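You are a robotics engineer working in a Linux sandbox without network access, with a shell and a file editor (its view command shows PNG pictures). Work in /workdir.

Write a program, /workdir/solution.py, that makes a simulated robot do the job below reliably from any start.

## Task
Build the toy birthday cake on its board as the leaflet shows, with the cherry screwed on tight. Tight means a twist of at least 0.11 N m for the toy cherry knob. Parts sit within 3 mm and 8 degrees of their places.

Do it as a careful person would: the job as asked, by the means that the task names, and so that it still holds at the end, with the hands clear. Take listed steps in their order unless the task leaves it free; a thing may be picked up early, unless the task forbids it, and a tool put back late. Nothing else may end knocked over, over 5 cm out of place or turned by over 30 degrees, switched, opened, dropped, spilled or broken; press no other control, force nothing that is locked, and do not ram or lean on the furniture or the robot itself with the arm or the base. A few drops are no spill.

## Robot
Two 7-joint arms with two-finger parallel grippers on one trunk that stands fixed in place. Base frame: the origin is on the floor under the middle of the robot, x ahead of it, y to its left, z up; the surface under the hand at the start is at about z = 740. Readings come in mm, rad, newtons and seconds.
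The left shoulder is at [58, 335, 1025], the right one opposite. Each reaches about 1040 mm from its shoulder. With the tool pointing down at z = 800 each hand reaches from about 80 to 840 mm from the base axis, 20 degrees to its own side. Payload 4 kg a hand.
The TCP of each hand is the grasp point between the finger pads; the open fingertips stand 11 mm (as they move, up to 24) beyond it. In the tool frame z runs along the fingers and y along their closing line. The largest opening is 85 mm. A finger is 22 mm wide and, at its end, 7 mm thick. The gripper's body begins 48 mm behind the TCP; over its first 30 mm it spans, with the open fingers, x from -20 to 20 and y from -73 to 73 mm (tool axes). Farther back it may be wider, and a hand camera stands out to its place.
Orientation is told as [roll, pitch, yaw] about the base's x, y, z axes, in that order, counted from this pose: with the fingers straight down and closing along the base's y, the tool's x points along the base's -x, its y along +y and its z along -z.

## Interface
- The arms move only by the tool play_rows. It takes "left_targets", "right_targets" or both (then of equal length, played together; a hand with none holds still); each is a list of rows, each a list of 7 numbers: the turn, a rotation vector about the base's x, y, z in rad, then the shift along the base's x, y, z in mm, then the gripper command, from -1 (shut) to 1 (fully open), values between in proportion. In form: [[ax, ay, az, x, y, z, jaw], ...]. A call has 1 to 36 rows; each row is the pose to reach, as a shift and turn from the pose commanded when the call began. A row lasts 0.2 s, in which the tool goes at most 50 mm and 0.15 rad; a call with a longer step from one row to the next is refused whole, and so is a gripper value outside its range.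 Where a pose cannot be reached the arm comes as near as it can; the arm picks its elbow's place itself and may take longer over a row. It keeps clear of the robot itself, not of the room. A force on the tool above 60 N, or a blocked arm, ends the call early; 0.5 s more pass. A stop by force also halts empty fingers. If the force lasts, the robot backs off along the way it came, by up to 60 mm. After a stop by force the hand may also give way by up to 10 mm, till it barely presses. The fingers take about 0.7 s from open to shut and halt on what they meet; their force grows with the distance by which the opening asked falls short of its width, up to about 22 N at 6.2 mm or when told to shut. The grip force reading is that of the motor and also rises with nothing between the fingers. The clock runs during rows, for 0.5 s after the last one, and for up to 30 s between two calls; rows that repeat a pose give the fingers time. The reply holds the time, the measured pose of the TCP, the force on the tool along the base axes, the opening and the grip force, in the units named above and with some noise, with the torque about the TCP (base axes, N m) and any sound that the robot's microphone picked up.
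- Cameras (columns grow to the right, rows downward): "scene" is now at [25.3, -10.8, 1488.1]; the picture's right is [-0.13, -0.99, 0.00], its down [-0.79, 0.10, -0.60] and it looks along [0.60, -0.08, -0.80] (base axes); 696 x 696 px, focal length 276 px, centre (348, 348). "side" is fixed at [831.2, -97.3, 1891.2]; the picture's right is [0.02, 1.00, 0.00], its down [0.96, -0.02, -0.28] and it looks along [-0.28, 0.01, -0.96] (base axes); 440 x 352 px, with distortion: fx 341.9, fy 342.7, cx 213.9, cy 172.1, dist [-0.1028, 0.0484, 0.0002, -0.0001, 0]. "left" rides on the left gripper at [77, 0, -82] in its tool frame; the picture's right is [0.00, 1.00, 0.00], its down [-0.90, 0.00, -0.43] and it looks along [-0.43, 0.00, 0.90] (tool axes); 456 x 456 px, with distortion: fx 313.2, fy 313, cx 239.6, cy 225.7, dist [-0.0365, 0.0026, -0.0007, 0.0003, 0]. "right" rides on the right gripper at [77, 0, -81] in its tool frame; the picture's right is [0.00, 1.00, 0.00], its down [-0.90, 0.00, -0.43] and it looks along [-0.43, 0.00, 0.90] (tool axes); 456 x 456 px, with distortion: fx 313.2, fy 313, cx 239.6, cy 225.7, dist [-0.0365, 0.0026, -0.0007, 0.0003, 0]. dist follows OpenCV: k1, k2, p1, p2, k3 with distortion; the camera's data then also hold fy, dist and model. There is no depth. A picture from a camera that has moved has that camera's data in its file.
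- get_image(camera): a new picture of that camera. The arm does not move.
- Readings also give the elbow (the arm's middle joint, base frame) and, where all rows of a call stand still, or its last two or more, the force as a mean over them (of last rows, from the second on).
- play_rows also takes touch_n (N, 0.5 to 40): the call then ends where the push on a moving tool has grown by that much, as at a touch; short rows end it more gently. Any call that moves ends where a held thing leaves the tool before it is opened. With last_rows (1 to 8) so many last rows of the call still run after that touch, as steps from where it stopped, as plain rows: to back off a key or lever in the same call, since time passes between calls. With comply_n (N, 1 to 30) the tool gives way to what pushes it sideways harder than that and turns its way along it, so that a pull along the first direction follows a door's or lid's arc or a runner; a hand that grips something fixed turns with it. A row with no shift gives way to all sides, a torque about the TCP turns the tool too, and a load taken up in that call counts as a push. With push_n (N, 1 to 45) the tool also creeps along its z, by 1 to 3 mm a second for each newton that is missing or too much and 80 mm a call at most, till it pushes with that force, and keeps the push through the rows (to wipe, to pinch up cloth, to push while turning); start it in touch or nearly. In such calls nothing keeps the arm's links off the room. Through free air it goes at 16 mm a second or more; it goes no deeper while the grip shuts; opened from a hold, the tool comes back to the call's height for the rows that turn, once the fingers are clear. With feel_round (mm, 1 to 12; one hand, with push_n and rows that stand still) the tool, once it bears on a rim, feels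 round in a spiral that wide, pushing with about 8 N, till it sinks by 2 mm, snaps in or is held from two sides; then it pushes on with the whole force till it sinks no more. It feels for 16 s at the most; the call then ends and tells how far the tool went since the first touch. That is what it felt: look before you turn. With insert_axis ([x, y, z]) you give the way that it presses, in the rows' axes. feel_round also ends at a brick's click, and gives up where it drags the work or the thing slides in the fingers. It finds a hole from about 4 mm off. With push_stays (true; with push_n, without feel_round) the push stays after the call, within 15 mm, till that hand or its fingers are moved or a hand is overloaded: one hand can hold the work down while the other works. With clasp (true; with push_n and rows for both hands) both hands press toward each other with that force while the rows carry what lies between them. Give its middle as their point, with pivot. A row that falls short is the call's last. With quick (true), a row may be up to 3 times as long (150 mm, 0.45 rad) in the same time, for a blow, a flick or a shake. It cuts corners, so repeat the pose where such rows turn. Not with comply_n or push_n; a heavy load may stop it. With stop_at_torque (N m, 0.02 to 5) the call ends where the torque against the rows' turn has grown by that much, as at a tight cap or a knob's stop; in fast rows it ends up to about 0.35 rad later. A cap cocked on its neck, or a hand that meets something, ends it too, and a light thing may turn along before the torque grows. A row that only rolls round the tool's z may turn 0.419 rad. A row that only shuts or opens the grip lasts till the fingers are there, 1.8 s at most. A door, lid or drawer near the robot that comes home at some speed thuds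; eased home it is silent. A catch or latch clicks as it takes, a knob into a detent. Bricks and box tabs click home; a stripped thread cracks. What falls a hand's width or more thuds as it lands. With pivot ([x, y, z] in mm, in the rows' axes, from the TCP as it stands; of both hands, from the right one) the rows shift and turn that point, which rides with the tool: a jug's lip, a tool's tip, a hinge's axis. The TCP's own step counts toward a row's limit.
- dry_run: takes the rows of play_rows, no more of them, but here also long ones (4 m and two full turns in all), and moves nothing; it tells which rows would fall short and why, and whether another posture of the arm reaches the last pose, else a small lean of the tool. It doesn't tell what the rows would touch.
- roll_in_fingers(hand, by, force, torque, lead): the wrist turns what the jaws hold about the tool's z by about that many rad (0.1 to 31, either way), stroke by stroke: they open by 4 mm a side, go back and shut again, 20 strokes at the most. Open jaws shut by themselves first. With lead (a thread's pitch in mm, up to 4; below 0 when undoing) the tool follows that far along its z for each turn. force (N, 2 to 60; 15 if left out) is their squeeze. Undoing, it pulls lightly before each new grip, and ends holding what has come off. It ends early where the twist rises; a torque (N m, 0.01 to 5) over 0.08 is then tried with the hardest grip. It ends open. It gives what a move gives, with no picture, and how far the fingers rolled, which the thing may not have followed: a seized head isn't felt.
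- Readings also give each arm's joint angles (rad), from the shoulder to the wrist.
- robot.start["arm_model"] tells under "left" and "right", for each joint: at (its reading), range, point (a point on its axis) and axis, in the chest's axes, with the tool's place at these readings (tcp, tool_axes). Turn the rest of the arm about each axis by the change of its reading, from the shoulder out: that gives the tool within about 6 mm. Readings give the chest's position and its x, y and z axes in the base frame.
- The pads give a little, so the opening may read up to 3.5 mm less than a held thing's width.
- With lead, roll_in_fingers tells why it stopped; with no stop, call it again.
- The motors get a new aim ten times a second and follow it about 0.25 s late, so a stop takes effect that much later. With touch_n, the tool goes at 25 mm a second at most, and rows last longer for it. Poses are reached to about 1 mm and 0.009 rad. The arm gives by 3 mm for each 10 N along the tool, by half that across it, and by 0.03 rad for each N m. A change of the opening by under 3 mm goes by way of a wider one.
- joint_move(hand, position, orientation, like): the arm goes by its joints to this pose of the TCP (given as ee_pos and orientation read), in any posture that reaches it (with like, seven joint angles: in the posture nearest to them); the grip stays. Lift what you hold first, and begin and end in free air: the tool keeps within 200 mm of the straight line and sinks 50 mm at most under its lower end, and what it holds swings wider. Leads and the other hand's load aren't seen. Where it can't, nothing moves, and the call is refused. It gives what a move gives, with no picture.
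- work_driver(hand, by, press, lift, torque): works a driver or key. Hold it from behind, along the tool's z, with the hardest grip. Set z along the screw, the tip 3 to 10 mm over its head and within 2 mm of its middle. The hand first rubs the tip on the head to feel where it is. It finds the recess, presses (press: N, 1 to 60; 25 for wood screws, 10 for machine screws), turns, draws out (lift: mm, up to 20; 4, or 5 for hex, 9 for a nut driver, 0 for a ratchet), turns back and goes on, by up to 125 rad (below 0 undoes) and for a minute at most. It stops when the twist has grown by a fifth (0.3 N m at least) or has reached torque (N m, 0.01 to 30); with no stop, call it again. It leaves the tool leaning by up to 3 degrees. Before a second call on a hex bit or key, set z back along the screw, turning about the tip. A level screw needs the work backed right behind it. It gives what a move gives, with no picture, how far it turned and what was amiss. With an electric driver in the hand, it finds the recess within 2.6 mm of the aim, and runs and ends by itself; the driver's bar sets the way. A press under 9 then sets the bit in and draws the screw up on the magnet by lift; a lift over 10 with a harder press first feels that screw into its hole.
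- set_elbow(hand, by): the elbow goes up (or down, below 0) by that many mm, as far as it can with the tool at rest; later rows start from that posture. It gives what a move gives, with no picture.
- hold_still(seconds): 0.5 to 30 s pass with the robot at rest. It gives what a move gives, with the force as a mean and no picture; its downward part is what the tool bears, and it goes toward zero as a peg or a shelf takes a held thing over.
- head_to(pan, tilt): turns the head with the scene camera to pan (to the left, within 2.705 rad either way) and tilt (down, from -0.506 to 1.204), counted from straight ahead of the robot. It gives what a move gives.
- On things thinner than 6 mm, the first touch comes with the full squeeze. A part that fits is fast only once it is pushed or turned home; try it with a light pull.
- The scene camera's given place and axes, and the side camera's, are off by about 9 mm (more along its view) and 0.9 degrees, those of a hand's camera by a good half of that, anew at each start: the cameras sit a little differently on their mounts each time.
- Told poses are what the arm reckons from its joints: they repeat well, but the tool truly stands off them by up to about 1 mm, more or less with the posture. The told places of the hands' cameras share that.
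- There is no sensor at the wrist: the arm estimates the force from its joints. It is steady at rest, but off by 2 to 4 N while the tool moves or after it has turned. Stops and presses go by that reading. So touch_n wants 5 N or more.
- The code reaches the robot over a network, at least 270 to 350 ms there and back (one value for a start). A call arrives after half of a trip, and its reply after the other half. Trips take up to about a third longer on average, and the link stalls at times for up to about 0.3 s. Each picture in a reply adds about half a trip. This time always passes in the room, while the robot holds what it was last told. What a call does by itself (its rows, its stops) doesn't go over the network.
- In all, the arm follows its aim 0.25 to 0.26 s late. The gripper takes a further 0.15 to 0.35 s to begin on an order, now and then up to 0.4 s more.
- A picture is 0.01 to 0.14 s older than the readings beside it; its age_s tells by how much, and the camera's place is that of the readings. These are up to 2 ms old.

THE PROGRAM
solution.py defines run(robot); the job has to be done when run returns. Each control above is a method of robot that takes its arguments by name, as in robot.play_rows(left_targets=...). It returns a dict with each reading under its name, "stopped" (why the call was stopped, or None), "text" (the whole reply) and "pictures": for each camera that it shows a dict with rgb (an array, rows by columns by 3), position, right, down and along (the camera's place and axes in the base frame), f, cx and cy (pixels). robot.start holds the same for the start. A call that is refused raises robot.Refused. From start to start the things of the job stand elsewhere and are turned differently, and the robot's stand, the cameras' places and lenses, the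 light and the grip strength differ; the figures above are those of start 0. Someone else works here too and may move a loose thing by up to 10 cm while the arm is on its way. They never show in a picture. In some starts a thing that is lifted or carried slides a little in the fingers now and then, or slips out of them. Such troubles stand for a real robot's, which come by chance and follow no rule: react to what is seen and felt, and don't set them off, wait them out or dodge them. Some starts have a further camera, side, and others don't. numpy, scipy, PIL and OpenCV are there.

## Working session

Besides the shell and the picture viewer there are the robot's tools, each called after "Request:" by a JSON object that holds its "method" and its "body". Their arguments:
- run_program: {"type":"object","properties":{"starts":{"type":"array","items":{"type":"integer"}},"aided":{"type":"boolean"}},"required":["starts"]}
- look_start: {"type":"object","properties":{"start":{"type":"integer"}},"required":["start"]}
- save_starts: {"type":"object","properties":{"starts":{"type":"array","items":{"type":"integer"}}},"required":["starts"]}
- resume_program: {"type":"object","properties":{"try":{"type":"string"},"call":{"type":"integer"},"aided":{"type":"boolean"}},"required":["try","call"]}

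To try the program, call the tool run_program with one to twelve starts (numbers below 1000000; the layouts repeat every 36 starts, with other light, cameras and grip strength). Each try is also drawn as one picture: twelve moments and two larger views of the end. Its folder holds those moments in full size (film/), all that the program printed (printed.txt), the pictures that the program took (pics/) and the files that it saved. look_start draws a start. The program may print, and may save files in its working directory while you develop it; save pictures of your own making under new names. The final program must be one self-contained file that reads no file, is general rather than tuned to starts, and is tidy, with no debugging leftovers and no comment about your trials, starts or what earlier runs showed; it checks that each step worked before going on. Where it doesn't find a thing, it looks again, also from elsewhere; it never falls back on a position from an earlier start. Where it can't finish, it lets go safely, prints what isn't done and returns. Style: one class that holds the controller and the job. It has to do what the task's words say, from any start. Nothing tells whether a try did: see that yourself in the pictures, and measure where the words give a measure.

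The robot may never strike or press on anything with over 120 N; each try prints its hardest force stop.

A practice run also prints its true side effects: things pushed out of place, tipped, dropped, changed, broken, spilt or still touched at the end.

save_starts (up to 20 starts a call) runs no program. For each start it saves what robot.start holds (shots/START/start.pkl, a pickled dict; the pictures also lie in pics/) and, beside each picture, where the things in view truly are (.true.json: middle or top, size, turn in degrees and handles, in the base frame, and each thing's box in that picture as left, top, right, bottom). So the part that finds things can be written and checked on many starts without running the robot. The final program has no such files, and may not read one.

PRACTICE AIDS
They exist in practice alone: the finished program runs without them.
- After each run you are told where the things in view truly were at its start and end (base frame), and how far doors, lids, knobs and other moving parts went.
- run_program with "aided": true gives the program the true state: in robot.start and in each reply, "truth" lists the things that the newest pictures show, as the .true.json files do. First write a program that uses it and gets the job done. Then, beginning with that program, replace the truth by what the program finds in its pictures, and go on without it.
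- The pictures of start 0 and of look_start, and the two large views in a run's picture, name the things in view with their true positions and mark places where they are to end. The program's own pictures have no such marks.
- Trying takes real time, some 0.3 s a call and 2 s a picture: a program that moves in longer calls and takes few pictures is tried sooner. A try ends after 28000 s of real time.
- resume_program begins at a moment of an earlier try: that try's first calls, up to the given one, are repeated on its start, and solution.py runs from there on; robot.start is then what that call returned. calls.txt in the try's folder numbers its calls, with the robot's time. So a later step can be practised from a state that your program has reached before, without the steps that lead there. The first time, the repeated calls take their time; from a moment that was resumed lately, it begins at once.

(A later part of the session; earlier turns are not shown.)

```bash
cd /workdir; cat src/a_geo.py
```

```text
"""Builds the toy birthday cake on its board, in the leaflet's order.

Lengths are in mm and angles in rad. A pose is a 4 x 4 matrix in the base frame. A part's own
frame has its origin at the foot of its axis (of its hole, for a slice) and its z upward.
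"""
from itertools import product
from operator import attrgetter, itemgetter
from types import SimpleNamespace as Record

import cv2
import numpy as np
from numpy.linalg import inv, norm
from scipy import ndimage
from scipy.optimize import linear_sum_assignment
from scipy.spatial import cKDTree
from scipy.spatial.transform import Rotation
from scipy.special import expit

DEG = np.pi / 180
UP = np.array([0.0, 0.0, 1.0])
first, support_of = itemgetter(0), attrgetter("support")


# ---------------------------------------------------------------- poses

def unit(v):
    return v / np.maximum(norm(v, axis=-1, keepdims=True), 1e-12)


def wrap(angle, period=2 * np.pi):
    return (angle + period / 2) % period - period / 2


def pose(shift=(0, 0, 0), turn=(0, 0, 0)):
    T = np.eye(4)
    T[:3, :3] = cv2.Rodrigues(np.array(turn, float))[0]
    T[:3, 3] = shift
    return T


def spin(yaw, shift=(0, 0, 0)):
    return pose(shift, (0, 0, yaw))


def nudged(T, shift=(0, 0, 0), turn=(0, 0, 0), about=None):
    """T turned about a point (its origin if none is given) and shifted, in base axes."""
    about = T[:3, 3] if about is None else about
    return pose(about + shift, turn) @ pose(-about) @ T


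def raised(T, height):
    return nudged(T, height * UP)


def apply(T, points):
    return np.asarray(points) @ T[:3, :3].T + T[:3, 3]


def turn_between(A, B):
    return Rotation.from_matrix(B[:3, :3] @ A[:3, :3].T).as_rotvec()


def yaw_of(T):
    return np.arctan2(T[1, 0] - T[0, 1], T[0, 0] + T[1, 1])


def lean_of(T):
    return np.arccos(np.clip(T[2, 2], -1, 1))


def apart(A, B):
    """The level distance between two poses."""
    return norm(A[:2, 3] - B[:2, 3])


# ---------------------------------------------------------------- shapes

def circle(radius, z, count=32, at=(0, 0)):
    a = np.arange(count) * 2 * np.pi / count
    return np.c_[at[0] + radius * np.cos(a), at[1] + radius * np.sin(a), np.full(count, z)]


def solid(rings, creases=()):
    """A convex body through a stack of rings, with points along its edges.

    The rings named in creases show as edges even inside the silhouette.
    """
    def flat(*arrays):
        return np.concatenate([a.reshape(-1, 3) for a in arrays])

    corners = np.array(rings, float)
    following = np.roll(corners, -1, 1)
    sides = unit(np.cross(following[1:] - corners[:-1], corners[1:] - following[:-1]))
    lid = np.broadcast_to(unit(np.cross(corners[0], following[0]).sum(0)), corners[:1].shape)
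    faces = np.concatenate([-lid if len(sides) else lid, sides, lid])
    crease = np.zeros(corners.shape[:2], bool)
    crease[list(creases)] = True
    first = flat(corners, corners[:-1])
    along = flat(following, corners[1:]) - first
    counts = np.maximum(1, np.round(norm(along, axis=1) / 2)).astype(int)
    edge = np.repeat(np.arange(len(first)), counts)
    share = (np.arange(len(edge)) - (np.cumsum(counts) - counts)[edge] + 0.5) / counts[edge]
    normals = flat(sides, -UP, UP)
    return Record(
        corners=flat(corners), points=first[edge] + share[:, None] * along[edge],
        steps=(along / counts[:, None])[edge], normals=normals, opaque=len(sides) > 0,
        offsets=(normals * flat(corners[:-1], corners[0, 0], corners[-1, 0])).sum(1),
        faces=np.stack([flat(faces[:-1], sides), flat(faces[1:], np.roll(sides, 1, 1))])[:, edge],
        crease=np.r_[crease.ravel(), np.zeros(sides.size // 3, bool)][edge])


def lathe(profile, creases=(), count=32, at=(0, 0)):
    return solid([circle(radius, z, count, at) for radius, z in profile], creases)


def rim(radius, z, count=24):
    """A circle on an upper face, such as the mouth of a hole."""
    return lathe([(radius, z)], [0], count)


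PEG_CIRCLE = 53.0
BOARD_TOP = 30.0
BOARD_RADIUS = 115.0
TIER, STRIPE = 36.0, 14.3
PIN = 14.0
STUD_TOP = 106.0
THREAD, PITCH = 6.8, 1.2
TIGHT = 0.11
RACK_FLOOR, RACK_TOP = 6.0, 22.0
SLOTS = [spin(k * 60 * DEG) @ pose((PEG_CIRCLE, 0, BOARD_TOP)) for k in range(6)]


def slice_shape(T):
    arc = np.linspace(-29.4, 29.4, 13) * DEG
    plan = np.r_[[[26.6, 14.4], [26.6, -14.4]], 76.3 * np.c_[np.cos(arc), np.sin(arc)]]
    rings = [apply(T, np.c_[plan - [PEG_CIRCLE, 0], np.full(len(plan), z)]) for z in (0, TIER)]
    mouths = circle(5, TIER, 24), circle(5, 0, 24)[::-1]
    return [solid(rings, [0, 1])] + [solid([apply(T, mouth)], [0]) for mouth in mouths]


def disc_shape(height):
    return [lathe([(27, 0), (28, 1), (28, height - 1.5), (26.5, height)], count=60), rim(8, height)]


CORE = [solid([apply(spin(30 * DEG), circle(28.9, z, 6)) for z in (0, TIER)], [1]),
        lathe([(7, TIER), (7, 92), (5, 94)], count=24),
        lathe([(4, 94), (4, 104.7), (2.7, STUD_TOP)], count=20)]
CHERRY = [lathe([(10, 0), (13.1, 5), (14.9, 12), (13.6, 19), (9.9, 24), (6, 25)], count=40),
          lathe([(1.3, 25), (1.3, 32)], count=8)]
BERRY = [lathe([(9.3, PIN), (11, 15.2), (11.1, 21), (10.8, 25.5), (9.9, 29.2), (7.4, 36.2), (1.9, 41.9)]),
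         lathe([(2.4, 0.8), (3.9, 2.2), (3.9, PIN)], count=16)]
CANDLE = [lathe([(6.5, PIN), (6.5, 56)], count=24),
          lathe([(2, 56), (4.5, 61.6), (0.5, 74.5)], count=16)]
PLATE = [lathe([(BOARD_RADIUS, 14.3), (BOARD_RADIUS, 26.5), (111, 30.3)], [2], 120),
         rim(77.55, 33, 120), rim(87.25, 33.4, 120)]
PEGS = [lathe([(3.9, BOARD_TOP), (3.9, 40.3), (2.4, 41.8)], count=16, at=slot[:2, 3])
        for slot in SLOTS]


def kind(shape, colour, grips, step, entry, rests=(), most_tilt=61):
    """What is known of a sort of part.

    step: the turn after which it is alike again (0 if round); entry: how far it slides home;
    rests: the poses in which it can lie on the table, besides upright.
    """
    corners = np.concatenate([s.corners for s in shape])
    rests = [np.eye(4)] + [raised(T, -apply(T, corners)[:, 2].min()) for T in rests]
    return Record(shape=shape, colour=colour, grips=grips, step=step * DEG, entry=entry, rests=rests,
                  most_tilt=most_tilt * DEG, cloud=cloud_of(shape), height=corners[:, 2].max(),
                  radius=norm(corners[:, :2], axis=1).max(),
                  middle=np.array([0, 0, np.mean(shape[0].corners[[0, -1], 2])]))


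def grip(width, height, cost=0.0, line=None, places=True):
    """A way to hold a part.

    line: for flat sides, a pose in the part whose x is the closing line; height: of the fingertips,
    over that pose or the part's foot; places: whether the part can be set into the cake so.
    """
    return Record(width=width, height=height, cost=cost, places=places, flat=line is not None,
                  frame=np.eye(4) if line is None else line)


def fallen(degrees):
    return pose(turn=(0, degrees * DEG, 0))


def cloud_of(shape, spacing=5.0):
    """Points spread over a shape, for telling how near the hand comes to it."""
    points = np.concatenate([s.corners for s in shape] + [s.points for s in shape] + [np.zeros((1, 3))])
    return points[np.unique(np.round(points / spacing), axis=0, return_index=True)[1]]


BOARD_CLOUD = cloud_of(PLATE + PEGS + [rim(100, BOARD_TOP), rim(BOARD_RADIUS, 5)])
SLICE = slice_shape(np.eye(4))
TURNED_OVER = pose(TIER * UP, (np.pi, 0, 0))
SLICE_GRIPS = [grip(50, 14, 0, pose((-1.55, 0, 0))), grip(50, 21, 0.5, pose((-1.55, 0, 0))),
               grip(65, 12, 1.5, spin(120 * DEG, (-2.8, -9.35, 0)), False),
               grip(65, 12, 1.5, spin(60 * DEG, (-2.8, 9.35, 0)), False),
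               grip(TIER, -12, 1, pose((0, 0, TIER / 2), (0, np.pi / 2, 0)), False)]
SLICE_RESTS = [pose(turn=(-side * 90 * DEG, 0, 0)) @ spin(-side * 30 * DEG) for side in (1, -1)]
SLICE_RESTS += [fallen(90), fallen(-90), fallen(180)]
# Let go at this lean, the cherry rocks upright by itself.
TIPPED = pose(3.5 * UP, (0, 20 * DEG, 0))
KINDS = {
    "chocolate slice": kind(SLICE, "brown", SLICE_GRIPS, 360, 12, SLICE_RESTS),
    "pink slice": kind(SLICE, "pink", SLICE_GRIPS, 360, TIER, SLICE_RESTS),
    "core": kind(CORE, "white", [grip(14, 62)], 60, TIER, [fallen(90)]),
    "sponge disc": kind(disc_shape(14), "yellow", [grip(56, 3), grip(56, 6, 0.5)], 0, 70),
    "jam disc": kind(disc_shape(9), "red", [grip(56, 1.5)], 0, 56),
    "cream disc": kind(disc_shape(9), "white", [grip(56, 1.5)], 0, 47),
    "icing disc": kind(disc_shape(12), "pink", [grip(56, 2)], 0, 24),
    "cherry": kind(CHERRY, "red", [grip(30, 3)], 0, 8, [fallen(110)], most_tilt=1),
    "berry": kind(BERRY, "red", [grip(22, 16)], 0, PIN, [fallen(100)]),
    "candle": kind(CANDLE, "blue", [grip(13, 32), grip(13, 42, 0.5)], 0, PIN, [fallen(90)]),
}


# ---------------------------------------------------------------- the arms and hands

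SIDE = {"left": 1, "right": -1}
DOWNWARD = np.diag([-1.0, 1.0, -1.0, 1.0])
UPPER_ARM, FOREARM, WRIST_TO_TCP = 420.8, 314.3, 309.5
REACH = 727.0
WORK_X, WORK_Y = (240, 1000), 700
FULL_GAP = 85.2
ROUND_PART, LET_GO, SQUEEZE = 14.0, 9.0, 13.0
# Offsets across and along the closing line at which a part that snags is tried in turn.
FEELING = [(0, 0), (1.3, 0), (-1.3, 0), (0, 1.3), (0, -1.3), (2.8, 0), (-2.8, 0), (4.4, 0), (-4.4, 0)]
MOUNT = pose((77, 0, -81.8), (0, -0.4447, 0)) @ spin(90 * DEG)


def tool_pose(position, yaw, tilt=0.0):
    """The tool pointing down, then leant about its closing line (above 0: the camera sinks)."""
    return spin(yaw, position) @ pose(turn=(0, -tilt, 0)) @ DOWNWARD


PARKED = {hand: tool_pose((330, 450 * side, 1050), np.pi) for hand, side in SIDE.items()}
# The views of the left half of the table: x and y looked at, the tool's yaw and tilt, the distance.
SCAN = [(730, 300, 70, 5, 400), (480, 100, 130, -15, 400), (750, 170, 180, -25, 410),
        (740, 430, 200, -25, 410), (480, 380, 200, -10, 410)]


def viewpoint(target, distance, yaw, tilt):
    """The tool pose at which its camera looks at the target from that far."""
    T = tool_pose((0, 0, 0), yaw, tilt)
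    return nudged(T, target - apply(T @ MOUNT, (0, 0, distance)))


def wrist_of(hand, T):
    """From the shoulder to the wrist."""
    return T[:3, 3] - WRIST_TO_TCP * T[:3, 2] - (60, 330 * SIDE[hand], 1025)


def bearing(hand, point):
    return np.arctan2(point[1] - 330 * SIDE[hand], point[0] - 60)


def posture(hand, T):
    """The joint angles, nearly, that give this tool pose with the elbow straight up."""
    wrist = wrist_of(hand, T)
    length, swing = norm(wrist), np.arctan2(wrist[1], wrist[0])
    bend = (length ** 2 - UPPER_ARM ** 2 - FOREARM ** 2) / (2 * UPPER_ARM * FOREARM)
    elbow = np.arccos(np.clip(bend, -1, 1))
    lift = np.arccos(wrist[2] / length) - np.arctan2(FOREARM * np.sin(elbow),
                                                     UPPER_ARM + FOREARM * np.cos(elbow))
    M = pose(turn=(0, -lift - elbow, 0)) @ spin(-swing) @ T
    side = SIDE[hand]
    return np.array([-side * swing, lift, 0, elbow, side * np.arctan2(M[1, 2], M[0, 2]),
                     lean_of(M), side * np.arctan2(-M[2, 1], M[2, 0])])


def strain(hand, T):
    """0 for an easy pose, rising toward the arm's limits, and infinite beyond them."""
    q = posture(hand, T)
    used = np.array([(norm(wrist_of(hand, T)) - REACH) / 40, (q[3] - 2.4) / 0.2,
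                     (abs(q[4]) - 1.5) / 0.5, (0.25 - q[5]) / 0.25, (q[5] - 1.95) / 0.2,
                     (abs(q[6]) - 2.9) / 0.3]) + 1
    return np.inf if used.max() > 1 else float((np.maximum(used, 0) ** 2).sum())


def within_reach(hand, T):
    """T, drawn level toward the shoulder as far as the arm's length asks."""
    wrist = wrist_of(hand, T)
    excess = norm(wrist[:2]) - np.sqrt(max(REACH ** 2 - wrist[2] ** 2, 0)) + 0.01
    return nudged(T, -max(excess, 0) * unit(wrist * (1, 1, 0)))


def fingertip(gap):
    """How far the fingertips stand beyond the TCP at this opening."""
    return np.interp(gap, (0, 21, 42, 53, 64, 75, FULL_GAP), (24.4, 24.4, 22.5, 20.7, 18.3, 15.1, 11.35))


def pads(gap):
    """The faces of the finger pads that a hand's camera sees."""
    inner, tip = gap / 2 + 0.2, fingertip(gap)
    profile = [(7.3, tip - 37.45), (11, tip - 37.45), (11, tip - 4.6), (9.65, tip - 1.4), (6.4, tip)]
    rubber = [(x, inner, z) for x, z in profile[1:]] + [(-x, inner, z) for x, z in profile[:0:-1]]
    metal = [[(x, inner + 6.62, z) for x, z in strip] + [(x, inner + 1.35, z) for x, z in strip[::-1]]
             for strip in (profile[:2], profile[1:4])]
    return [solid([np.multiply(face, (1, side, 1))[::side]], [0])
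            for face in [rubber] + metal for side in (1, -1)]


def hand_boxes(gap):
    """Boxes round the hand's y > 0 half, from the pad back to the wrist and the cameras."""
    y, tip = gap / 2, fingertip(gap)
    return np.array([
        [(-11, y, tip - 38), (11, y + 7, tip)],
        [(-8, y + 6, tip - 32), (8, y + 16, tip - 5)],
        [(-20, y + 1, tip - 42), (20, y + 24, tip - 29)],
        [(-20, min(y, 25), tip - 62), (20, min(y + 45, 75), tip - 40)],
        [(-20, 0, -100), (20, 75, -48)],
        [(-45, 0, -330), (45, 45, -78)],
        [(20, 0, -125), (100, 24, -66)],
        [(20, 0, -210), (85, 50, -135)]], float)


def finger_shapes(gap):
    """The corners of what a hand camera sees of its own hand."""
    boxes = hand_boxes(gap)[:5]
    boxes[2:, :, 0] *= np.array([0.7, 0.85, 1])[:, None]
    boxes[4, 1, 2] -= 7
    return [Record(corners=np.array(list(product(*box.T))) * (1, side, 1))
            for box in boxes for side in (1, -1)]


def hand_clearance(T, gap, points):
    """The least distance from the hand to the points; below 0 where one is inside it."""
    local = apply(inv(T), points)
    local[:, 1] = abs(local[:, 1])
    local = local[(local[:, 0] > -70) & (local[:, 0] < 125) & (local[:, 1] < 100) & (local[:, 2] < 50)]
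    if not len(local):
        return 25.0
    boxes = hand_boxes(gap)
    beyond = np.maximum(boxes[:, None, 0] - local, local - boxes[:, None, 1])
    return min(25.0, (norm(np.maximum(beyond, 0), axis=2) + np.minimum(beyond.max(2), 0)).min())


def hand_bottom(T, gap):
    """The height of the hand's lowest point behind the fingers."""
    corners = [c for low, high in hand_boxes(gap)[2:] for c in product(*zip(low, high))]
    return apply(T, np.r_[corners, np.multiply(corners, (1, -1, 1))])[:, 2].min()
```

```bash
cd /workdir; cat src/b_vision.py
```

```text
# ---------------------------------------------------------------- pictures

def view_of(picture):
    """A picture with its camera and its edges."""
    camera = pose(picture["position"])
    axes = np.array([picture["right"], picture["down"], picture["along"]]).T
    camera[:3, :3] = Rotation.from_matrix(axes).as_matrix()
    rgb = np.asarray(picture["rgb"], np.float32)
    view = Record(
        camera=camera, size=np.array(rgb.shape[1::-1]),
        focal=np.array([picture["f"], picture.get("fy", picture["f"])]),
        centre=np.array([picture["cx"], picture["cy"]]), lens=picture.get("dist", [0] * 5),
        rgb=cv2.GaussianBlur(rgb, (0, 0), 0.8), tone=cv2.GaussianBlur(np.sqrt(rgb + 10), (0, 0), 0.7),
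        hand=np.zeros(rgb.shape[:2], bool))
    down, right = np.gradient(view.tone, axis=(0, 1))
    slopes = np.array([norm(np.float32(np.cos(a)) * right + np.float32(np.sin(a)) * down, axis=2)
                       for a in np.arange(8) * np.pi / 8])
    view.faint = 0.08 + 2 * float(np.median(slopes[0]))
    along = np.maximum(slopes - np.roll(slopes, 4, 0), 0) / (slopes + 2 * view.faint)
    view.edges = ndimage.gaussian_filter(255 * along + 0.5, (0, 1, 1)).astype(np.uint8)
    return view


def mount(view, fix):
    """Sets a hand camera's view right. fix: how that camera truly sits in the tool's frame."""
    view.camera = view.tool @ fix
    view.hand = grown(silhouette(view, finger_shapes(view.gap), view.tool), 3)
    return view


def project(view, points):
    local = (np.asarray(points) - view.camera[:3, 3]) @ view.camera[:3, :3]
    x, y = (local[..., k] / np.maximum(local[..., 2], 1) for k in (0, 1))
    k1, k2, p1, p2, k3 = view.lens
    r = np.minimum(x * x + y * y, 3)
    gain = 1 + r * (k1 + r * (k2 + r * k3)) + 2 * (p1 * y + p2 * x) * (r < 3)
    return np.stack([x * gain + p2 * r, y * gain + p1 * r], -1) * view.focal + view.centre


def at_height(view, pixel, z):
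    """Where the ray through a pixel meets a level plane."""
    flat = (np.asarray(pixel) - view.centre) / view.focal
    ray = view.camera[:3, :3] @ np.r_[flat * (1 - view.lens[0] * (flat @ flat)), 1]
    return view.camera[:3, 3] + ray * (z - view.camera[2, 3]) / min(ray[2], -1e-3)


def scale_at(view, point):
    """Pixels to the mm at a point."""
    return view.focal[0] / max((point - view.camera[:3, 3]) @ view.camera[:3, 2], 1)


def in_frame(view, pixels):
    return ((pixels > 2) & (pixels < view.size - 3)).all(-1)


def read(image, pixels):
    at = np.clip(np.round(pixels), 0, np.array(image.shape[1::-1]) - 1).astype(int)
    return image[at[..., 1], at[..., 0]]


def in_sight(view, pixels):
    return in_frame(view, pixels) & ~read(view.hand, pixels)


def grown(mask, pixels):
    disc = cv2.getStructuringElement(cv2.MORPH_ELLIPSE, (2 * pixels + 1,) * 2)
    return cv2.dilate(mask.astype(np.uint8), disc) > 0


def silhouette(view, shape, T):
    mask = np.zeros(view.hand.shape, np.uint8)
    for body in shape:
        pixels = np.clip(np.round(project(view, apply(T, body.corners))), -9000, 9000)
        cv2.fillConvexPoly(mask, cv2.convexHull(pixels.astype(np.int32)), 1)
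    return mask > 0


def covered_by(view, things):
    return np.any([silhouette(view, shape, T) for shape, T in things], 0)


def hidden(body, points, eye):
    """Which points a convex body hides from the eye, all in the body's frame."""
    middle = body.corners.mean(0)
    near = np.flatnonzero(norm(np.cross(unit(points - eye), middle - eye), axis=1)
                          < norm(body.corners - middle, axis=1).max() * body.opaque)
    start = points[near] @ body.normals.T - body.offsets + 0.15
    end = eye @ body.normals.T - body.offsets + 0.15
    cut = start / np.where(abs(start - end) < 1e-9, 1e-9, start - end)
    enters = np.where(start > 0, np.where(end >= 0, 2, cut), 0).max(1)
    leaves = np.where((end > 0) & (start <= 0), cut, 1).min(1)
    return np.isin(np.arange(len(points)), near[enters < leaves])


def outline(view, shape, T, others=(), held=False):
    """The edges of a shape that show in a view. others: the (shape, pose) pairs that may hide it."""
    eye = apply(inv(T), view.camera[:3, 3])
    points, steps = [], []
    for body in shape:
        facing = (body.faces * (eye - body.points)).sum(2) > 0
        shown = np.flatnonzero((facing[0] != facing[1]) | (body.crease & facing[0]))
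        for other in shape:
            if other is not body and other.opaque:
                shown = shown[~hidden(other, body.points[shown], eye)]
        points.append(apply(T, body.points[shown]))
        steps.append(body.steps[shown] @ T[:3, :3].T)
    points, steps = np.concatenate(points), np.concatenate(steps)
    pixels = project(view, points)
    run = project(view, points + steps) - pixels
    lengths = norm(run, axis=1)
    shown = in_frame(view, pixels) if held else in_sight(view, pixels)
    for other, place in others:
        back = inv(place)
        for body in other:
            shown[shown] = ~hidden(body, apply(back, points[shown]), apply(back, view.camera[:3, 3]))
    return Record(points=points[shown], pixels=pixels[shown], lengths=lengths[shown],
                  normals=unit(run[shown])[:, ::-1] * (1, -1),
                  share=lengths[shown].sum() / max(lengths.sum(), 1e-9))


def lattice(reaches, step):
    axes = [np.arange(-(reach // step), reach // step + 1) * step for reach in reaches]
    return np.stack(np.meshgrid(*axes, indexing="ij"), -1).reshape(-1, len(axes))


def thinned(line, most):
    """Some points of an outline, with the directions of their edges and their shares of its length."""
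    some = slice(None, None, 1 + len(line.points) // most)
    normals, lengths = line.normals[some], line.lengths[some]
    ways = np.round(np.arctan2(normals[:, 1], normals[:, 0]) * 8 / np.pi).astype(int) % 8
    return line.points[some], ways, lengths / max(lengths.sum(), 1)


def slide(view, line, shifts):
    """For each shift, how well it lays an outline on the picture's edges."""
    points, ways, shares = thinned(line, 130)
    fits = []
    for some in np.array_split(shifts, 1 + len(shifts) // 500):
        at = np.clip(project(view, points + some[:, None]) + 0.5, 0, view.size - 1).astype(int)
        fits.append(view.edges[ways, at[..., 1], at[..., 0]] @ shares)
    return np.concatenate(fits)


def slid(view, shape, T, reach, others=()):
    """(how well, pose): a pose shifted level, by up to reach, to where it suits the edges best."""
    shifts = lattice((reach, reach, 0), 2 / scale_at(view, T[:3, 3]))
    fits = slide(view, outline(view, shape, T, others), shifts)
    return fits.max(), nudged(T, shifts[fits.argmax()])


def match(view, line, reach):
    """Adds to an outline how far the nearest edge lies from each point and how plain it is."""
    across = np.arange(-reach - 0.5, reach + 0.6, 0.5)
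    spots = (line.pixels[:, None] + line.normals[:, None] * across[:, None]).astype(np.float32)
    beside = (line.normals[:, None, ::-1] * (1, -1)).astype(np.float32)
    tones = sum(cv2.remap(view.tone, spots + k * beside, None, cv2.INTER_CUBIC,
                          borderMode=cv2.BORDER_REPLICATE) for k in (-1, 0, 1)) / 3
    slope = norm(tones[:, 2:] - tones[:, :-2], axis=2)
    before, here, after, across = slope[:, :-2], slope[:, 1:-1], slope[:, 2:], across[2:-2]
    peaks = np.where((here >= before) & (here > after), here, 0)
    best = np.arange(len(spots)), (np.sqrt(peaks) * np.exp(-2 * (across / reach) ** 2)).argmax(1)
    bend = np.minimum(before[best] - 2 * here[best] + after[best], -1e-6)
    line.misses = across[best[1]] + np.clip((before[best] - after[best]) / bend / 4, -0.25, 0.25)
    line.plain = peaks[best] ** 2 / (peaks[best] ** 2 + view.faint ** 2)
    line.weights = line.plain * np.minimum(line.lengths / 3, 1) / (1 + (4 * line.misses / reach) ** 2)
    moved = project(view, line.points[:, None] + 0.01 * np.eye(3)) - line.pixels[:, None]
    line.pull = (moved * line.normals[:, None]).sum(2) / 0.01
    return line


def levers(line, frame):
    """How each matched point answers to the six small moves along and about a frame's axes."""
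    arms = line.points - frame[:3, 3]
    return np.c_[line.pull @ frame[:3, :3], np.cross(arms, line.pull) @ frame[:3, :3]]


def doubts(x, y, z, roll, pitch, yaw):
    """How far, in mm and degrees, a fit may be expected to move a pose."""
    return np.array([x, y, z, roll * DEG, pitch * DEG, yaw * DEG]) + 1e-5


FIXED = doubts(0, 0, 0, 0, 0, 0)


def fit(views, shape, T, doubt, others=(), reaches=(5, 4, 3, 2, 2), grip=None):
    """Moves a pose onto the pictures' edges. The doubt counts in base axes, or in a grip's frame.

    Gives the pose, the views that show it with their weights, the largest share of its outline
    that one of them shows, and the share of the outline that lies on edges.
    """
    total = np.zeros(6)
    for reach in reaches:
        lines = [(view, outline(view, shape, T, others, held=grip is not None)) for view in views]
        lines = [(view, match(view, line, reach)) for view, line in lines if len(line.points) >= 10]
        if not lines:
            return Record(pose=T, views=[], seen=0.0, support=0.0)
        frame = pose(T[:3, 3]) if grip is None else grip
        J = np.concatenate([levers(line, frame) for _, line in lines])
        weights, misses = np.concatenate([(line.weights, line.misses) for _, line in lines], 1)
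        step = np.linalg.solve(J.T * weights @ J + np.diag(doubt ** -2),
                               J.T @ (weights * misses) - total / doubt ** 2)
        total += step
        T = frame @ pose(step[:3], step[3:]) @ inv(frame) @ T
    found = Record(pose=T, views=[], weights=[], seen=max(line.share for _, line in lines))
    supports = []
    for view, line in lines:
        scale = scale_at(view, T[:3, 3])
        left = (line.misses - levers(line, frame) @ step) / (0.7 + 0.3 * scale)
        supports.append(np.average(line.plain * np.exp(-left ** 4), weights=line.lengths))
        found.views.append(view)
        found.weights.append(line.share ** 2 * scale * abs(unit(T[:3, 3] - view.camera[:3, 3])[2]))
    found.support = float(np.average(supports, weights=found.weights))
    return found


def turned_to(views, board, marks):
    """The board's pose, turned so that the marks on it lie on edges."""
    return max((board @ spin(yaw) for yaw in np.arange(-30, 30) * DEG), key=lambda T: sum(
        slide(view, outline(view, marks, T), np.zeros((1, 3)))[0] for view in views))


def rough_mount(views):
    """A hand camera's pose in the tool that lays the pads on the edges which all views share."""
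    shared = ndimage.gaussian_filter(np.median([view.edges for view in views], 0), (0, 1.2, 1.2))
    view, fix = Record(**{**vars(views[0]), "edges": shared}), MOUNT
    for reaches, step in (((18, 18, 28), 1), ((2, 2, 3), 0.3)):
        view.camera, shifts = view.tool @ fix, lattice(reaches, step)
        line = outline(view, pads(view.gap), view.tool, held=True)
        fix = fix @ pose(shifts[slide(view, line, -shifts @ view.camera[:3, :3].T).argmax()])
    return fix


def traced(view, shape, guesses, grip=None):
    """A shape's outline, matched to the picture from the best of some guessed poses."""
    T = max((fit([view], shape, T, doubts(2, 2, 2, 1, 1, 1), reaches=(4, 3, 2, 2), grip=grip)
             for T in guesses), key=support_of).pose
    line = match(view, outline(view, shape, T, held=grip is not None), 2)
    line.own = apply(inv(T), line.points)
    return line


def calibrate(views, board):
    """How a hand camera truly sits on its mount, and the board's pose.

    The views show the board and the open fingers, the first of them from straight above.
    """
    fix = rough_mount(views)
    wobbles = [pose((x, 0, 0), (0, 0, roll * DEG)) for x, roll in lattice((1, 1), 1)]
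    fingers = [traced(mount(view, fix), pads(view.gap), view.tool @ wobbles, view.tool) for view in views]
    for reach, heights in ((50, (0,)), (8, range(-12, 13, 2))):
        _, board = max((slid(views[0], PLATE, raised(board, z), reach) for z in heights), key=first)
    shape = PLATE
    for turn in range(7):
        if turn == 3:
            shape, board = PLATE + PEGS, turned_to(views, board, PEGS)
        stiffness = np.diag(np.r_[doubts(5, 5, 5, 0, 0, 2), doubts(4, 4, 4, 2, 2, 2)] ** -2)
        push = np.zeros(12)
        for view, pad_line in zip(views, fingers):
            board_line = traced(view, shape, [slid(view, PLATE, board, 20 - 2 * turn)[1]])
            for line, T in ((board_line, board), (pad_line, view.tool)):
                offsets = line.pixels - project(view, apply(T, line.own))
                J = np.c_[levers(line, board) * (line is board_line), -levers(line, view.camera)]
                stiffness += J.T * line.weights @ J
                push += J.T @ (line.weights * (line.misses + (offsets * line.normals).sum(1)))
        step = np.linalg.solve(stiffness, push)
        board, fix = board @ pose(step[:3], step[3:6]), fix @ pose(step[6:9], step[9:])
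        views = [mount(view, fix) for view in views]
    checks = [fit([view], PLATE, board, FIXED, reaches=(2,)) for view in views]
    checks += [fit([view], pads(view.gap), view.tool, FIXED, reaches=(2,), grip=view.tool) for view in views]
    return Record(fix=fix, board=board, support=min(map(support_of, checks)))


# ---------------------------------------------------------------- colours

def tints(rgb):
    """Red and blue against green, as logarithms."""
    logs = np.log(rgb + 8)
    return logs[..., ::2] - logs[..., 1:2]


def table_tint(views, board):
    """The table's tint as one camera sees it."""
    spots = board[:3, 3] + lattice((250, 400, 0), 10) - (100, 0, 0)
    spots = spots[norm(spots - board[:3, 3], axis=1) > BOARD_RADIUS + 25]
    pixels = [project(view, spots) for view in views]
    return np.median(np.concatenate([tints(read(view.rgb, at[in_sight(view, at)]))
                                     for view, at in zip(views, pixels)]), 0)


def paint(view, table):
    """Tells of each pixel how far it has each colour, judged by the table's tint and brightness."""
    redder, bluer = np.moveaxis(tints(view.rgb) - table, 2, 0)
    blown = view.rgb[..., :2].min(2) > 247
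    plain = (redder < 0.11) & (redder > -0.25) & (abs(bluer) < 0.3) & ~blown & ~view.hand
    light, weight = np.log(view.rgb + 8), plain.astype(np.float32) + 1e-3
    light -= (cv2.GaussianBlur(light * weight[..., None], (0, 0), 18)
              / cv2.GaussianBlur(weight, (0, 0), 18)[..., None])
    balanced = view.rgb * np.exp(0.3 * (table[0] - table[1]) * np.float32([-1, 0, 1]))
    red, _, blue = np.moveaxis(balanced - balanced[..., 1:2], 2, 0) / (balanced.max(2) + 4)
    hue, depth = np.arctan2(blue, red) / DEG, np.hypot(blue, red)
    dark = light[..., 0] < -0.05
    reddish = (hue > -14) & (hue < 70) & (depth > np.where(dark, 0.68, 0.13))
    pinkness = expit((hue - 6.5) / 2.5 - np.maximum(depth - 0.58, 0) / 0.04)
    colours = {
        "red": reddish * (1 - pinkness),
        "pink": reddish * pinkness,
        "blue": (blue > 0.04) & (blue - red > 0.14),
        "yellow": (hue > -125) & (hue < -35) & (depth > 0.2) & ~plain,
        "white": ((redder > 0.08) | blown) & (light[..., 1] > 0.03) & (depth < 0.3),
        "brown": ((redder > 0.11) & dark) | (light[..., 1] < -1.2)}
    colours["table"] = plain & (sum(colours.values()) == 0)
    view.colours = {name: mask * ~view.hand for name, mask in colours.items()}
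    return view


# ---------------------------------------------------------------- finding parts

DOUBTFUL, SURE, CERTAIN = 0.3, 0.5, 0.75


def middle_of(kind, T):
    return apply(T, kind.middle)


def colour_of(view, kind, upright):
    """How far each pixel has a part's colour. A pink slice is yellow below its icing."""
    sponge = kind is KINDS["pink slice"] and not upright
    return view.colours[kind.colour] + float(sponge) * view.colours["yellow"]


def sighting(views, kind, T, doubt, others=(), reaches=(4, 3, 2, 2)):
    """A part's fit, with the belief (0 to 1) that its edges and colours give in it."""
    views = [view for view in views if in_frame(view, project(view, middle_of(kind, T)))]
    found = fit(views, kind.shape, T, doubt, others, reaches)
    found.kind, shares = kind, []
    found.belief = found.likeness = found.empty = 0.0
    for view in found.views:
        scale, table = scale_at(view, T[:3, 3]), view.colours["table"]
        inside = silhouette(view, kind.shape[:1], found.pose)
        around = grown(inside, int(2 + 4 * scale)) & ~grown(inside, int(1 + 2 * scale))
        shares.append([image[mask].sum() / max((mask & ~view.hand).sum(), 1) for image, mask in (
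            (table, inside), (table, around), (view.colours[kind.colour], inside),
            (colour_of(view, kind, lean_of(T) < 30 * DEG), inside))])
    if shares:
        found.empty, clear, own, coloured = np.average(shares, 0, found.weights)
        if lean_of(T) < 150 * DEG:
            coloured = min(coloured, 5 * own)
        if kind.shape is CANDLE:
            coloured, clear = 4 * coloured, 1
        found.likeness = found.support * (1 - found.empty) * min(1, coloured / 0.6) ** 0.4
        found.belief = found.likeness * min(1, clear / 0.35)
    return found


def resting_doubt(kind, T):
    if lean_of(T) > 45 * DEG and kind.shape is not SLICE:
        return doubts(3, 3, 1.5, 3, 3, 4)
    return doubts(3, 3, 1 if kind.shape is CANDLE else 0.15, 0, 0, 4 * (kind.step > 0))


def blobs(view, mask, table, least, most):
    """(pixel, radius in pixels) of a mask's round spots whose radii lie between so many mm."""
    room = cv2.distanceTransform(mask.astype(np.uint8), cv2.DIST_L2, 5)
    smooth = cv2.GaussianBlur(room, (0, 0), 2)
    peaks = np.argwhere((smooth == ndimage.maximum_filter(smooth, 7)) & (room > 2))[:, ::-1]
    spots = []
    for pixel in peaks[np.argsort(-read(room, peaks))]:
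        if all(norm(pixel - other) > 1.2 * radius for other, radius in spots):
            spots.append((pixel, read(room, pixel)))
    return [(pixel, radius) for pixel, radius in spots
            if least < radius / scale_at(view, at_height(view, pixel, table + 15)) < most]


def candidates(view, kind, table, others, lying):
    """Sightings in one view that may be parts of this kind, apart from the things known."""
    unknown = ~view.hand & ~grown(covered_by(view, others), 2)
    coloured = colour_of(view, kind, not lying) * unknown
    rests = [raised(T, table) for T in (kind.rests if lying else kind.rests[:1])]
    if kind.shape is CANDLE:
        spots = blobs(view, grown(ndimage.uniform_filter(coloured * 1.0, 3) > 0.3, 5), table, 1, 22)
        rests[0] = raised(rests[0], RACK_FLOOR)
    else:
        girth = min(kind.radius, 26)
        spots = blobs(view, ~grown(~grown(~view.colours["table"] & unknown, 4), 4), table,
                      0.55 * girth, 1.35 * girth + 6)
    for (pixel, radius), rest in product(spots, rests):
        spot = at_height(view, pixel, middle_of(kind, rest)[2])
        steepness = unit(view.camera[:3, 3] - spot)[2]
        if (WORK_X[0] < spot[0] < WORK_X[1] and abs(spot[1]) < WORK_Y and steepness > 0.45
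                and read(coloured, pixel + lattice((0.7, 0.7), 0.1) * radius).mean() > 0.05):
            period = kind.step if lean_of(rest) < 45 * DEG else 2 * np.pi
            turned = [spin(yaw) @ rest for yaw in np.arange(0, period + 1e-3, 7.5 * DEG)]
            reach = 24 if kind.shape is CANDLE else 6 + kind.height / 8 + kind.radius / 8
            _, T = max((slid(view, kind.shape, nudged(T, spot - middle_of(kind, T)), reach)
                        for T in turned), key=first)
            found = sighting([view], kind, T, resting_doubt(kind, T), others)
            if found.seen > 0.5 and found.belief > 0.2:
                yield found


def coincide(a, b):
    way = middle_of(a.kind, a.pose) - middle_of(b.kind, b.pose)
    return norm(way[:2]) < 8 + min(a.kind.radius, 20) + min(b.kind.radius, 20)


def find_parts(views, names, table, others, lying):
    """A sighting, or None, for each name: together, the reading of the views that is most believed."""
    sightings = []
    for name in dict.fromkeys(names):
        kind, tried = KINDS[name], []
        singles = [found for view in views
                   for found in candidates(view, kind, table, others, lying or kind.shape is BERRY)]
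        for T in (found.pose for found in sorted(singles, key=lambda found: -found.belief)):
            if all(abs(apply(T, kind.cloud) - apply(A, kind.cloud)).max() > 3 for A in tried):
                tried.append(T)
                sightings.append(sighting(views, kind, T, resting_doubt(kind, T), others))
    spots = []
    for found in sorted(sightings, key=lambda found: -found.belief):
        spot = next((spot for spot in spots if coincide(found, spot[0])), [])
        spots += [] if spot else [spot]
        spot.append(found)
    nothing = Record(belief=DOUBTFUL)
    choices = [[next((found for found in spot if found.kind is KINDS[name]), nothing)
                for spot in spots + [[]] * len(names)] for name in names]
    _, columns = linear_sum_assignment([[-found.belief ** 2 for found in row] for row in choices])
    return [None if row[k] is nothing else row[k] for row, k in zip(choices, columns)]


def unexplained(view, things):
    """A copy of a view in which the edges of the things known are faded."""
    drawn = np.zeros(view.edges.shape, bool)
    for shape, T in things:
        points, ways, _ = thinned(outline(view, shape, T, things), 5000)
        columns, rows = np.round(project(view, points)).astype(int).T
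        drawn[ways, rows, columns] = True
    drawn = ndimage.maximum_filter(drawn, (3, 7, 7), mode="wrap")
    return Record(**{**vars(view), "edges": np.where(drawn, view.edges // 4, view.edges)})


def attitudes(kind, step):
    """Turns, about a step apart, over the ways in which a part may have come to lie."""
    for lean in np.arange(0, (91 if kind.shape is SLICE else 127) * DEG, step):
        for way in np.linspace(0, 2 * np.pi, int(2 * np.pi * np.sin(lean) / step) + 1, endpoint=False):
            for yaw in np.arange(0, kind.step or DEG, step):
                yield spin(way) @ pose(turn=(0, lean, 0)) @ spin(yaw)


def tumbled_poses(views, kind, centre, shifts, step):
    """A few poses, shifted so from a centre, in which a part best suits all the views together."""
    spots = centre + shifts
    colour = np.mean([read(np.minimum(4 * ndimage.uniform_filter(colour_of(view, kind, False), 11), 1),
                           project(view, spots)) for view in views], 0)
    spots, weights = spots[colour > 0.45], np.sqrt(colour[colour > 0.45])
    if not len(spots):
        return []
    tables, matches, chosen = [], [], []
    for view in views:
        depths = (np.r_[[centre], spots] - view.camera[:3, 3]) @ view.camera[:3, 2]
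        zooms, zoom = np.unique(np.round(depths[0] / depths[1:] * 16) / 16, return_inverse=True)
        pixels = np.clip(2 * np.round(project(view, spots) / 2), 0, view.size - 1).astype(int)
        cells, cell = np.unique(np.c_[pixels @ (1, view.size[0]), zoom], axis=0, return_inverse=True)
        tables.append((view, zooms[:, None, None], cells, cell.ravel()))
    for turned in attitudes(kind, step):
        T, fits = nudged(turned, centre - middle_of(kind, turned)), 0
        for view, zooms, cells, cell in tables:
            points, ways, shares = thinned(outline(view, kind.shape, T, held=True), 70)
            offsets = np.round(zooms * (project(view, points) - project(view, centre))).astype(int)
            at = offsets @ (1, view.size[0]) + ways * view.hand.size
            fits = fits + (view.edges.take(cells[:, :1] + at[cells[:, 1]], mode="clip") @ shares)[cell]
        best = np.argmax(fits * weights)
        matches.append((fits[best] * weights[best], spots[best], nudged(T, spots[best] - centre)))
    for _, spot, T in sorted(matches, key=first, reverse=True):
        if len(chosen) < 24 and sum(norm(spot - other) < 20 for other, _ in chosen) < 8:
            chosen.append((spot, T))
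    return [T for _, T in chosen]


def find_tumbled(views, kind, centre, table, others):
    """The best sighting, or None, of a part that may lie at any height and in any attitude."""
    fresh, best = [unexplained(view, others) for view in views], None
    for shifts, step in ((lattice((140, 140, 54), 3), 18 * DEG), (lattice((12, 12, 16), 2), 11.25 * DEG)):
        for T in tumbled_poses(fresh, kind, centre, shifts, step):
            T = T @ TURNED_OVER if kind.shape is SLICE and upside_down(views, kind, T) else T
            found = sighting(views, kind, T, doubts(3, 3, 3, 6, 6, 6), others, (5, 4, 3, 3, 2, 2))
            possible = apply(found.pose, kind.cloud)[:, 2].min() > table - 5 and all(
                norm(middle_of(kind, A - found.pose)) > (25 if shape is SLICE else 7)
                for shape, A in others if shape is kind.shape)
            shown = found.seen > 0.5 and len(found.views) > 1
            if possible and shown and (not best or found.likeness > best.likeness):
                best = found
        if not best or best.likeness > CERTAIN:
            break
        centre = middle_of(kind, best.pose)
    return best


def upside_down(views, kind, T):
    """Whether a slice's pink icing, or its cream stripe, shows its top where this pose has its foot."""
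    foot = np.split(SLICE[0].corners, 2)[0]
    sides, normals = (foot + np.roll(foot, -1, 0)) / 2, SLICE[0].normals[:-2]
    marks, images = sides + STRIPE * UP, [view.tone[..., 2] / 4 for view in views]
    if kind.colour == "pink":
        marks = np.r_[sides + (TIER - 4) * UP, circle(14, TIER, 6)]
        normals, images = np.r_[normals, [UP] * 6], [view.colours["pink"] - view.colours["yellow"] for view in views]
    lead = T[2, 2] / 2
    for (view, image), (sign, way) in product(zip(views, images), ((1, T), (-1, T @ TURNED_OVER))):
        points = apply(way, marks)
        facing = (normals @ way[:3, :3].T * unit(view.camera[:3, 3] - points)).sum(1)
        pixels = project(view, points[facing * scale_at(view, T[:3, 3]) > 0.5])
        lead += sign * read(image, pixels[in_frame(view, pixels)]).sum()
    upside_down.last = np.round(lead, 1)  # dbg
    return lead < 0
```

```bash
cd /workdir; cat src/c_plan.py; cat dbg.py; cat ed.py
```

```text
# ---------------------------------------------------------------- the room

def clutter_of(views, table, known, candles):
    """Points on whatever else stands on the table, and the spots where the table is bare.

    Such things are taken to rise from their near edge as steeply as the leaflet does.
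    """
    xs, ys = np.arange(350, 1100, 10), np.arange(-750, 751, 10)
    cells = np.stack(np.meshgrid(xs, ys, [table], indexing="ij"), -1)[:, :, 0]
    bare, covered = np.zeros((2, len(xs), len(ys)), bool)
    for view in views:
        pixels = project(view, cells)
        other = ~view.colours["table"]
        bare |= in_sight(view, pixels) & ~read(grown(other, 3), pixels)
        covered |= in_sight(view, pixels) & read(other & ~grown(covered_by(view, known), 6), pixels)
    covered = ndimage.binary_opening(covered & ~bare, np.ones((3, 3)))
    run = np.zeros(covered.shape)
    for k in range(1, len(xs)):
        run[k] = (run[k - 1] + 10) * (covered[k] | ((run[k - 1] > 60) & ~bare[k]))
    heights = np.minimum(260, 1.75 * run)
    for T in candles:
        rack = norm(cells[..., :2] - T[:2, 3], axis=2) < 75
        heights[rack] = RACK_TOP * (heights[rack] > 0)
    lowest = ndimage.minimum_filter(heights, 3)
    points = [cells[(heights >= z) & (lowest < z + 10)] + z * UP for z in range(10, 261, 10)]
    return np.concatenate(points), cells[bare]


def near(points, spot, reach):
    return points[(abs(points[:, :2] - spot[:2]) < reach).all(1)]


# ---------------------------------------------------------------- paths and grasps

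def glide(hand, A, B, step, turn=0.13):
    """Poses from A to B in steps of at most so much, turning the way that the wrist allows."""
    leans = [unit(np.cross(T[:3, 2], UP)) * lean_of(T @ DOWNWARD) for T in (A, B)]
    yaws = [yaw_of(pose(turn=-lean) @ T @ DOWNWARD) for lean, T in zip(leans, (A, B))]
    joints = posture(hand, B) - posture(hand, A)
    swing = -SIDE[hand] * (joints[0] + joints[6] + joints[4] * np.cos(posture(hand, B)[5]))
    swing += wrap(yaws[1] - yaws[0] - swing)
    shift, lean = (B - A)[:3, 3], leans[1] - leans[0]
    count = int(max(norm(shift) / step, np.hypot(swing, 1.3 * norm(lean)) / turn)) + 1
    return [pose(A[:3, 3] + s * shift, leans[0] + s * lean) @ spin(yaws[0] + s * swing) @ DOWNWARD
            for s in np.arange(1, count + 1) / count]


def steps_between(A, B):
    """Poses after A and up to B, no farther apart than a row allows."""
    shift, turn = (B - A)[:3, 3], turn_between(A, B)
    count = int(max(norm(shift) / 42, norm(turn) / 0.145)) + 1
    return [nudged(A, shift * k / count, turn * k / count) for k in range(1, count + 1)]


def approach_of(T):
    """The way out of a grasp: upward, but within the plane of the pads."""
    return unit(UP - T[2, 1] * T[:3, 1])


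def effort(hand, T, gap, lift, obstacles):
    """What speaks against working at a tool pose: the arm's strain, its lean and want of room."""
    cost = strain(hand, T)
    if cost < np.inf:
        cost = (cost + strain(hand, raised(T, lift))) / 2 + (lean_of(T @ DOWNWARD) / (35 * DEG)) ** 2
    if cost < np.inf:
        floor = min(hand_bottom(T, gap), pad_bottom(T, gap)) - 1
        room = hand_clearance(T, gap, obstacles[obstacles[:, 2] > floor])
        cost += (max(9 - room, 0) / 4) ** 2 + 30 * (room < 0)
    return cost


def pad_bottom(T, gap):
    corners = [(x, y, fingertip(gap) - 4.6) for x in (-6.4, 6.4) for y in (-gap / 2 - 7, gap / 2 + 7)]
    return apply(T, corners)[:, 2].min() - 4.6


def grasps(kind, T, table, obstacles, placing):
    """The ways in which either hand can hold a part that has this pose, each with its cost."""
    obstacles, ways = near(obstacles, T[:3, 3], 230), []
    for (number, grip), tilt in product(enumerate(kind.grips), np.arange(-150, 151, 7.5) * DEG):
        if placing and not (grip.places and abs(tilt) < kind.most_tilt):
            continue
        middle = (0, 0, grip.height + 6.4 * (abs(np.cos(tilt)) + abs(np.sin(tilt))) + 4.6)
        gap = grip.width + (LET_GO if placing else ROUND_PART)
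        for yaw in np.arange(90, 450, 180 if grip.flat else 15) * DEG:
            tool = T @ grip.frame @ tool_pose(middle, yaw, tilt) @ pose((0, 0, 11 - fingertip(grip.width)))
            if tool[2, 2] > -0.45 or abs(tool[2, 1]) > (0.55 if grip.flat else 0.2):
                continue
            tool = nudged(tool, approach_of(tool) * max(table + 1.5 - pad_bottom(tool, grip.width), 0))
            for hand in SIDE:
                cost = effort(hand, tool, gap, kind.entry + 20 if placing else 50, obstacles)
                if cost < np.inf and hand_bottom(tool, gap) > table + 4:
                    alike = round(yaw / DEG) % round(kind.step / DEG or 1)
                    ways.append(Record(hand=hand, grip=grip, tool=tool, key=(hand, number, tilt, alike),
                                       cost=cost + grip.cost + 5 * abs(tool[2, 1]),
                                       roll=posture(hand, tool)[6]))
    return ways


def cheapest(takings, settings):
    """(cost, taking) of the best pair of grasps that hold the part in the same way."""
    by_key = {}
    for setting in settings:
        by_key.setdefault(setting.key, []).append(setting)
    return min(((a.cost + b.cost + 0.15 * abs(a.roll - b.roll), a)
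                for a in takings for b in by_key.get(a.key, ())), key=first, default=(np.inf, None))


def leaflet():
    """The parts in the leaflet's order, each with its seat on the board and the part it goes onto."""
    parts = []

    def add(name, seat, host=None):
        parts.append(Record(name=name, kind=KINDS[name], seat=seat, host=host,
                            pose=None, last_seen=None, reviewed=False, misses=[], felt_amiss=False, placed=False))
        return parts[-1]

    for name, slots in (("chocolate slice", SLOTS[0::2]), ("pink slice", SLOTS[1::2])):
        for slot in slots:
            add(name, slot)
    core, level = add("core", pose(BOARD_TOP * UP)), BOARD_TOP + TIER
    for name in ("sponge disc", "jam disc", "cream disc", "sponge disc", "icing disc", "cherry"):
        level += add(name, pose(level * UP), core).kind.height
    for name, slots in (("berry", SLOTS[0::2]), ("candle", SLOTS[1::2])):
        for slot in slots:
            add(name, raised(slot, TIER - PIN))
    return parts


import pickle as _pickle, time as _time
np.set_printoptions(suppress=True, precision=1, linewidth=200)
_D = Record(log=None, n=0, states=0, t=_time.time())
def log(*a):
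    if _D.log is None: _D.log = open('log.txt', 'w')
    print(*a, file=_D.log, flush=True)
def dbg_move(s, hand, n, options):
    r = s.reading; aim, tool = s.aim[hand], s.tool(hand)
    extra = [x for x in r['text'].split('\n') if not x.startswith(('left_', 'right_', 'clock', 'chest', 'head', 'left joints', 'right joints', 'stops so far'))]
    log('      .', r['clock'], hand[0], n, aim[:3, 3], 'e', (tool - aim)[:3, 3], 'F', np.array(r[hand + '_ft_force']), 'Tz', r[hand + '_ft_torque'][2], 'gap', r[hand + '_finger_gap'], 'f', r[hand + '_finger_force'], *options.values(), *['>> ' + x[:100] for x in extra])
def dbg_view(s, hand, v):
    _D.n += 1; v.name = 'p%d' % _D.n
    log('      pic', v.name, hand, s.gap(hand), s.offsets[hand][-1].round(2).tolist())
def dbg_draw(v, tag, part, guess, *items):
    _D.fits = getattr(_D, 'fits', []) + [(int(v.name[1:]), tag, part.name, guess, items[0][1], _D.states - 1)]
    _pickle.dump(_D.fits, open('fits.pkl', 'wb'))
    im = cv2.resize((255 * (np.clip(v.tone ** 2 - 10, 0, 255) / 255) ** .7).astype('u1')[..., ::-1], None, fx=2, fy=2, interpolation=cv2.INTER_CUBIC)
    for sh, T in items:
        for p in outline(v, sh, T, held=True).pixels: cv2.circle(im, tuple(int(x) for x in (p + .5) * 2), 2, (0, 255, 0), -1)
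    cv2.imwrite(v.name + '.jpg', im)
def dbg_state(s):
    _D.states += 1
    log('      state', _D.states, 'wall %d cpu %d MB %d' % (_time.time() - _D.t, _time.process_time(), __import__('resource').getrusage(0).ru_maxrss // 1024))
    idx = lambda p: [i for i, q in enumerate(s.parts) if q is p][0]
    d = {k: v for k, v in vars(s).items() if k not in ('robot', 'reading', 'parts', 'hold')}
    d['parts'] = [(p.pose, p.placed) for p in s.parts]; d['clock'] = s.reading['clock']
    _D.all = getattr(_D, 'all', []) + [_pickle.loads(_pickle.dumps(d))]
    for o in _D.all[1:]: o['clutter'], o['bare'] = _D.all[0]['clutter'], _D.all[0]['bare']
    _pickle.dump(_D.all, open('states.pkl', 'wb'))

def _resume(s):
    import os, json
    if s.reading['clock'] < 1: return False
    run, *undo = open('/workdir/resume.txt').read().split()
    d = min(_pickle.load(open(f'/workdir/runs/{run}/states.pkl', 'rb')), key=lambda d: abs(d['clock'] - s.reading['clock']))
    for p, (T, placed) in zip(s.parts, d.pop('parts')): p.pose, p.placed = T, placed
    for k in undo: s.parts[int(k)].placed = False
    d.pop('clock'); vars(s).update(d); s.aim = {h: s.tool(h) for h in SIDE}; dbg_state(s)
    return True
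_survey = CakeBuilder.survey
CakeBuilder.survey = lambda s: _resume(s) or _survey(s)

import os as _os, json as _json
_line_up = CakeBuilder.line_up
def _dropping(s, part):
    if not hasattr(_D, 'drops'):
        _D.rng = np.random.default_rng(int(abs(s.fix['left'][:3, 3]).sum() * 1e4) + int(_time.time()))
        cfg = _json.load(open('/workdir/drops.json')) if _os.path.exists('/workdir/drops.json') else {'p': [0] * 19, 'r': [0, 1]}
        _D.cfg = cfg; _D.drops = {i for i in range(19) if _D.rng.random() < cfg['p'][i]}
    i = [k for k, q in enumerate(s.parts) if q is part][0]
    if i in _D.drops:
        _D.drops.discard(i); hand = s.hold.hand; lift = part.kind.entry + 18
        T = raised(s.setting(s.goal(part), lift)[1], lift); path = s.route(hand, T); r = _D.rng.uniform(*_D.cfg['r'])
        path = [P for P in path if apart(P, T) > r] or path[:1]
        s.play(hand, glide(hand, s.aim[hand], path[0], 25) + path)
        if s.still_held():
            w = s.hold.width; s.set_jaws(hand, w + 4); s.set_jaws(hand, w - 13)
            log('  NOTE emulated drop at %d mm' % apart(path[-1], T), (s.tool(hand) @ s.hold.pose)[:3, 3])
        if not s.still_held(): return None
    return _line_up(s, part)
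CakeBuilder.line_up = _dropping
def dbg_guard():
    _D.rev = (_D.states, getattr(_D, 'rev', (0, 0))[1] * (getattr(_D, 'rev', (0, 0))[0] == _D.states) + 1)
    if _D.rev[1] > 9: raise RuntimeError('debug guard')
import re
def sub(f,a,b,n=1):
    s=open('/workdir/src/'+f).read(); assert s.count(a)>=1,('missing',a); assert n==0 or s.count(a)==n,('count',s.count(a),a); open('/workdir/src/'+f,'w').write(s.replace(a,b))
def fn(f,name,new):
    s=open('/workdir/src/'+f).read()
    m=re.search(r'^( *)def '+name+r'\(',s,re.M); assert m,name
    ind=len(m.group(1)); e=re.compile(r'\n+(?=^ {0,%d}[^ \n])|\n*\Z'%ind,re.M).search(s,s.index('\n',m.end()))
    new=new.strip('\n')
    open('/workdir/src/'+f,'w').write(s[:m.start()]+(new+s[e.start():] if new else s[e.end():]))
```

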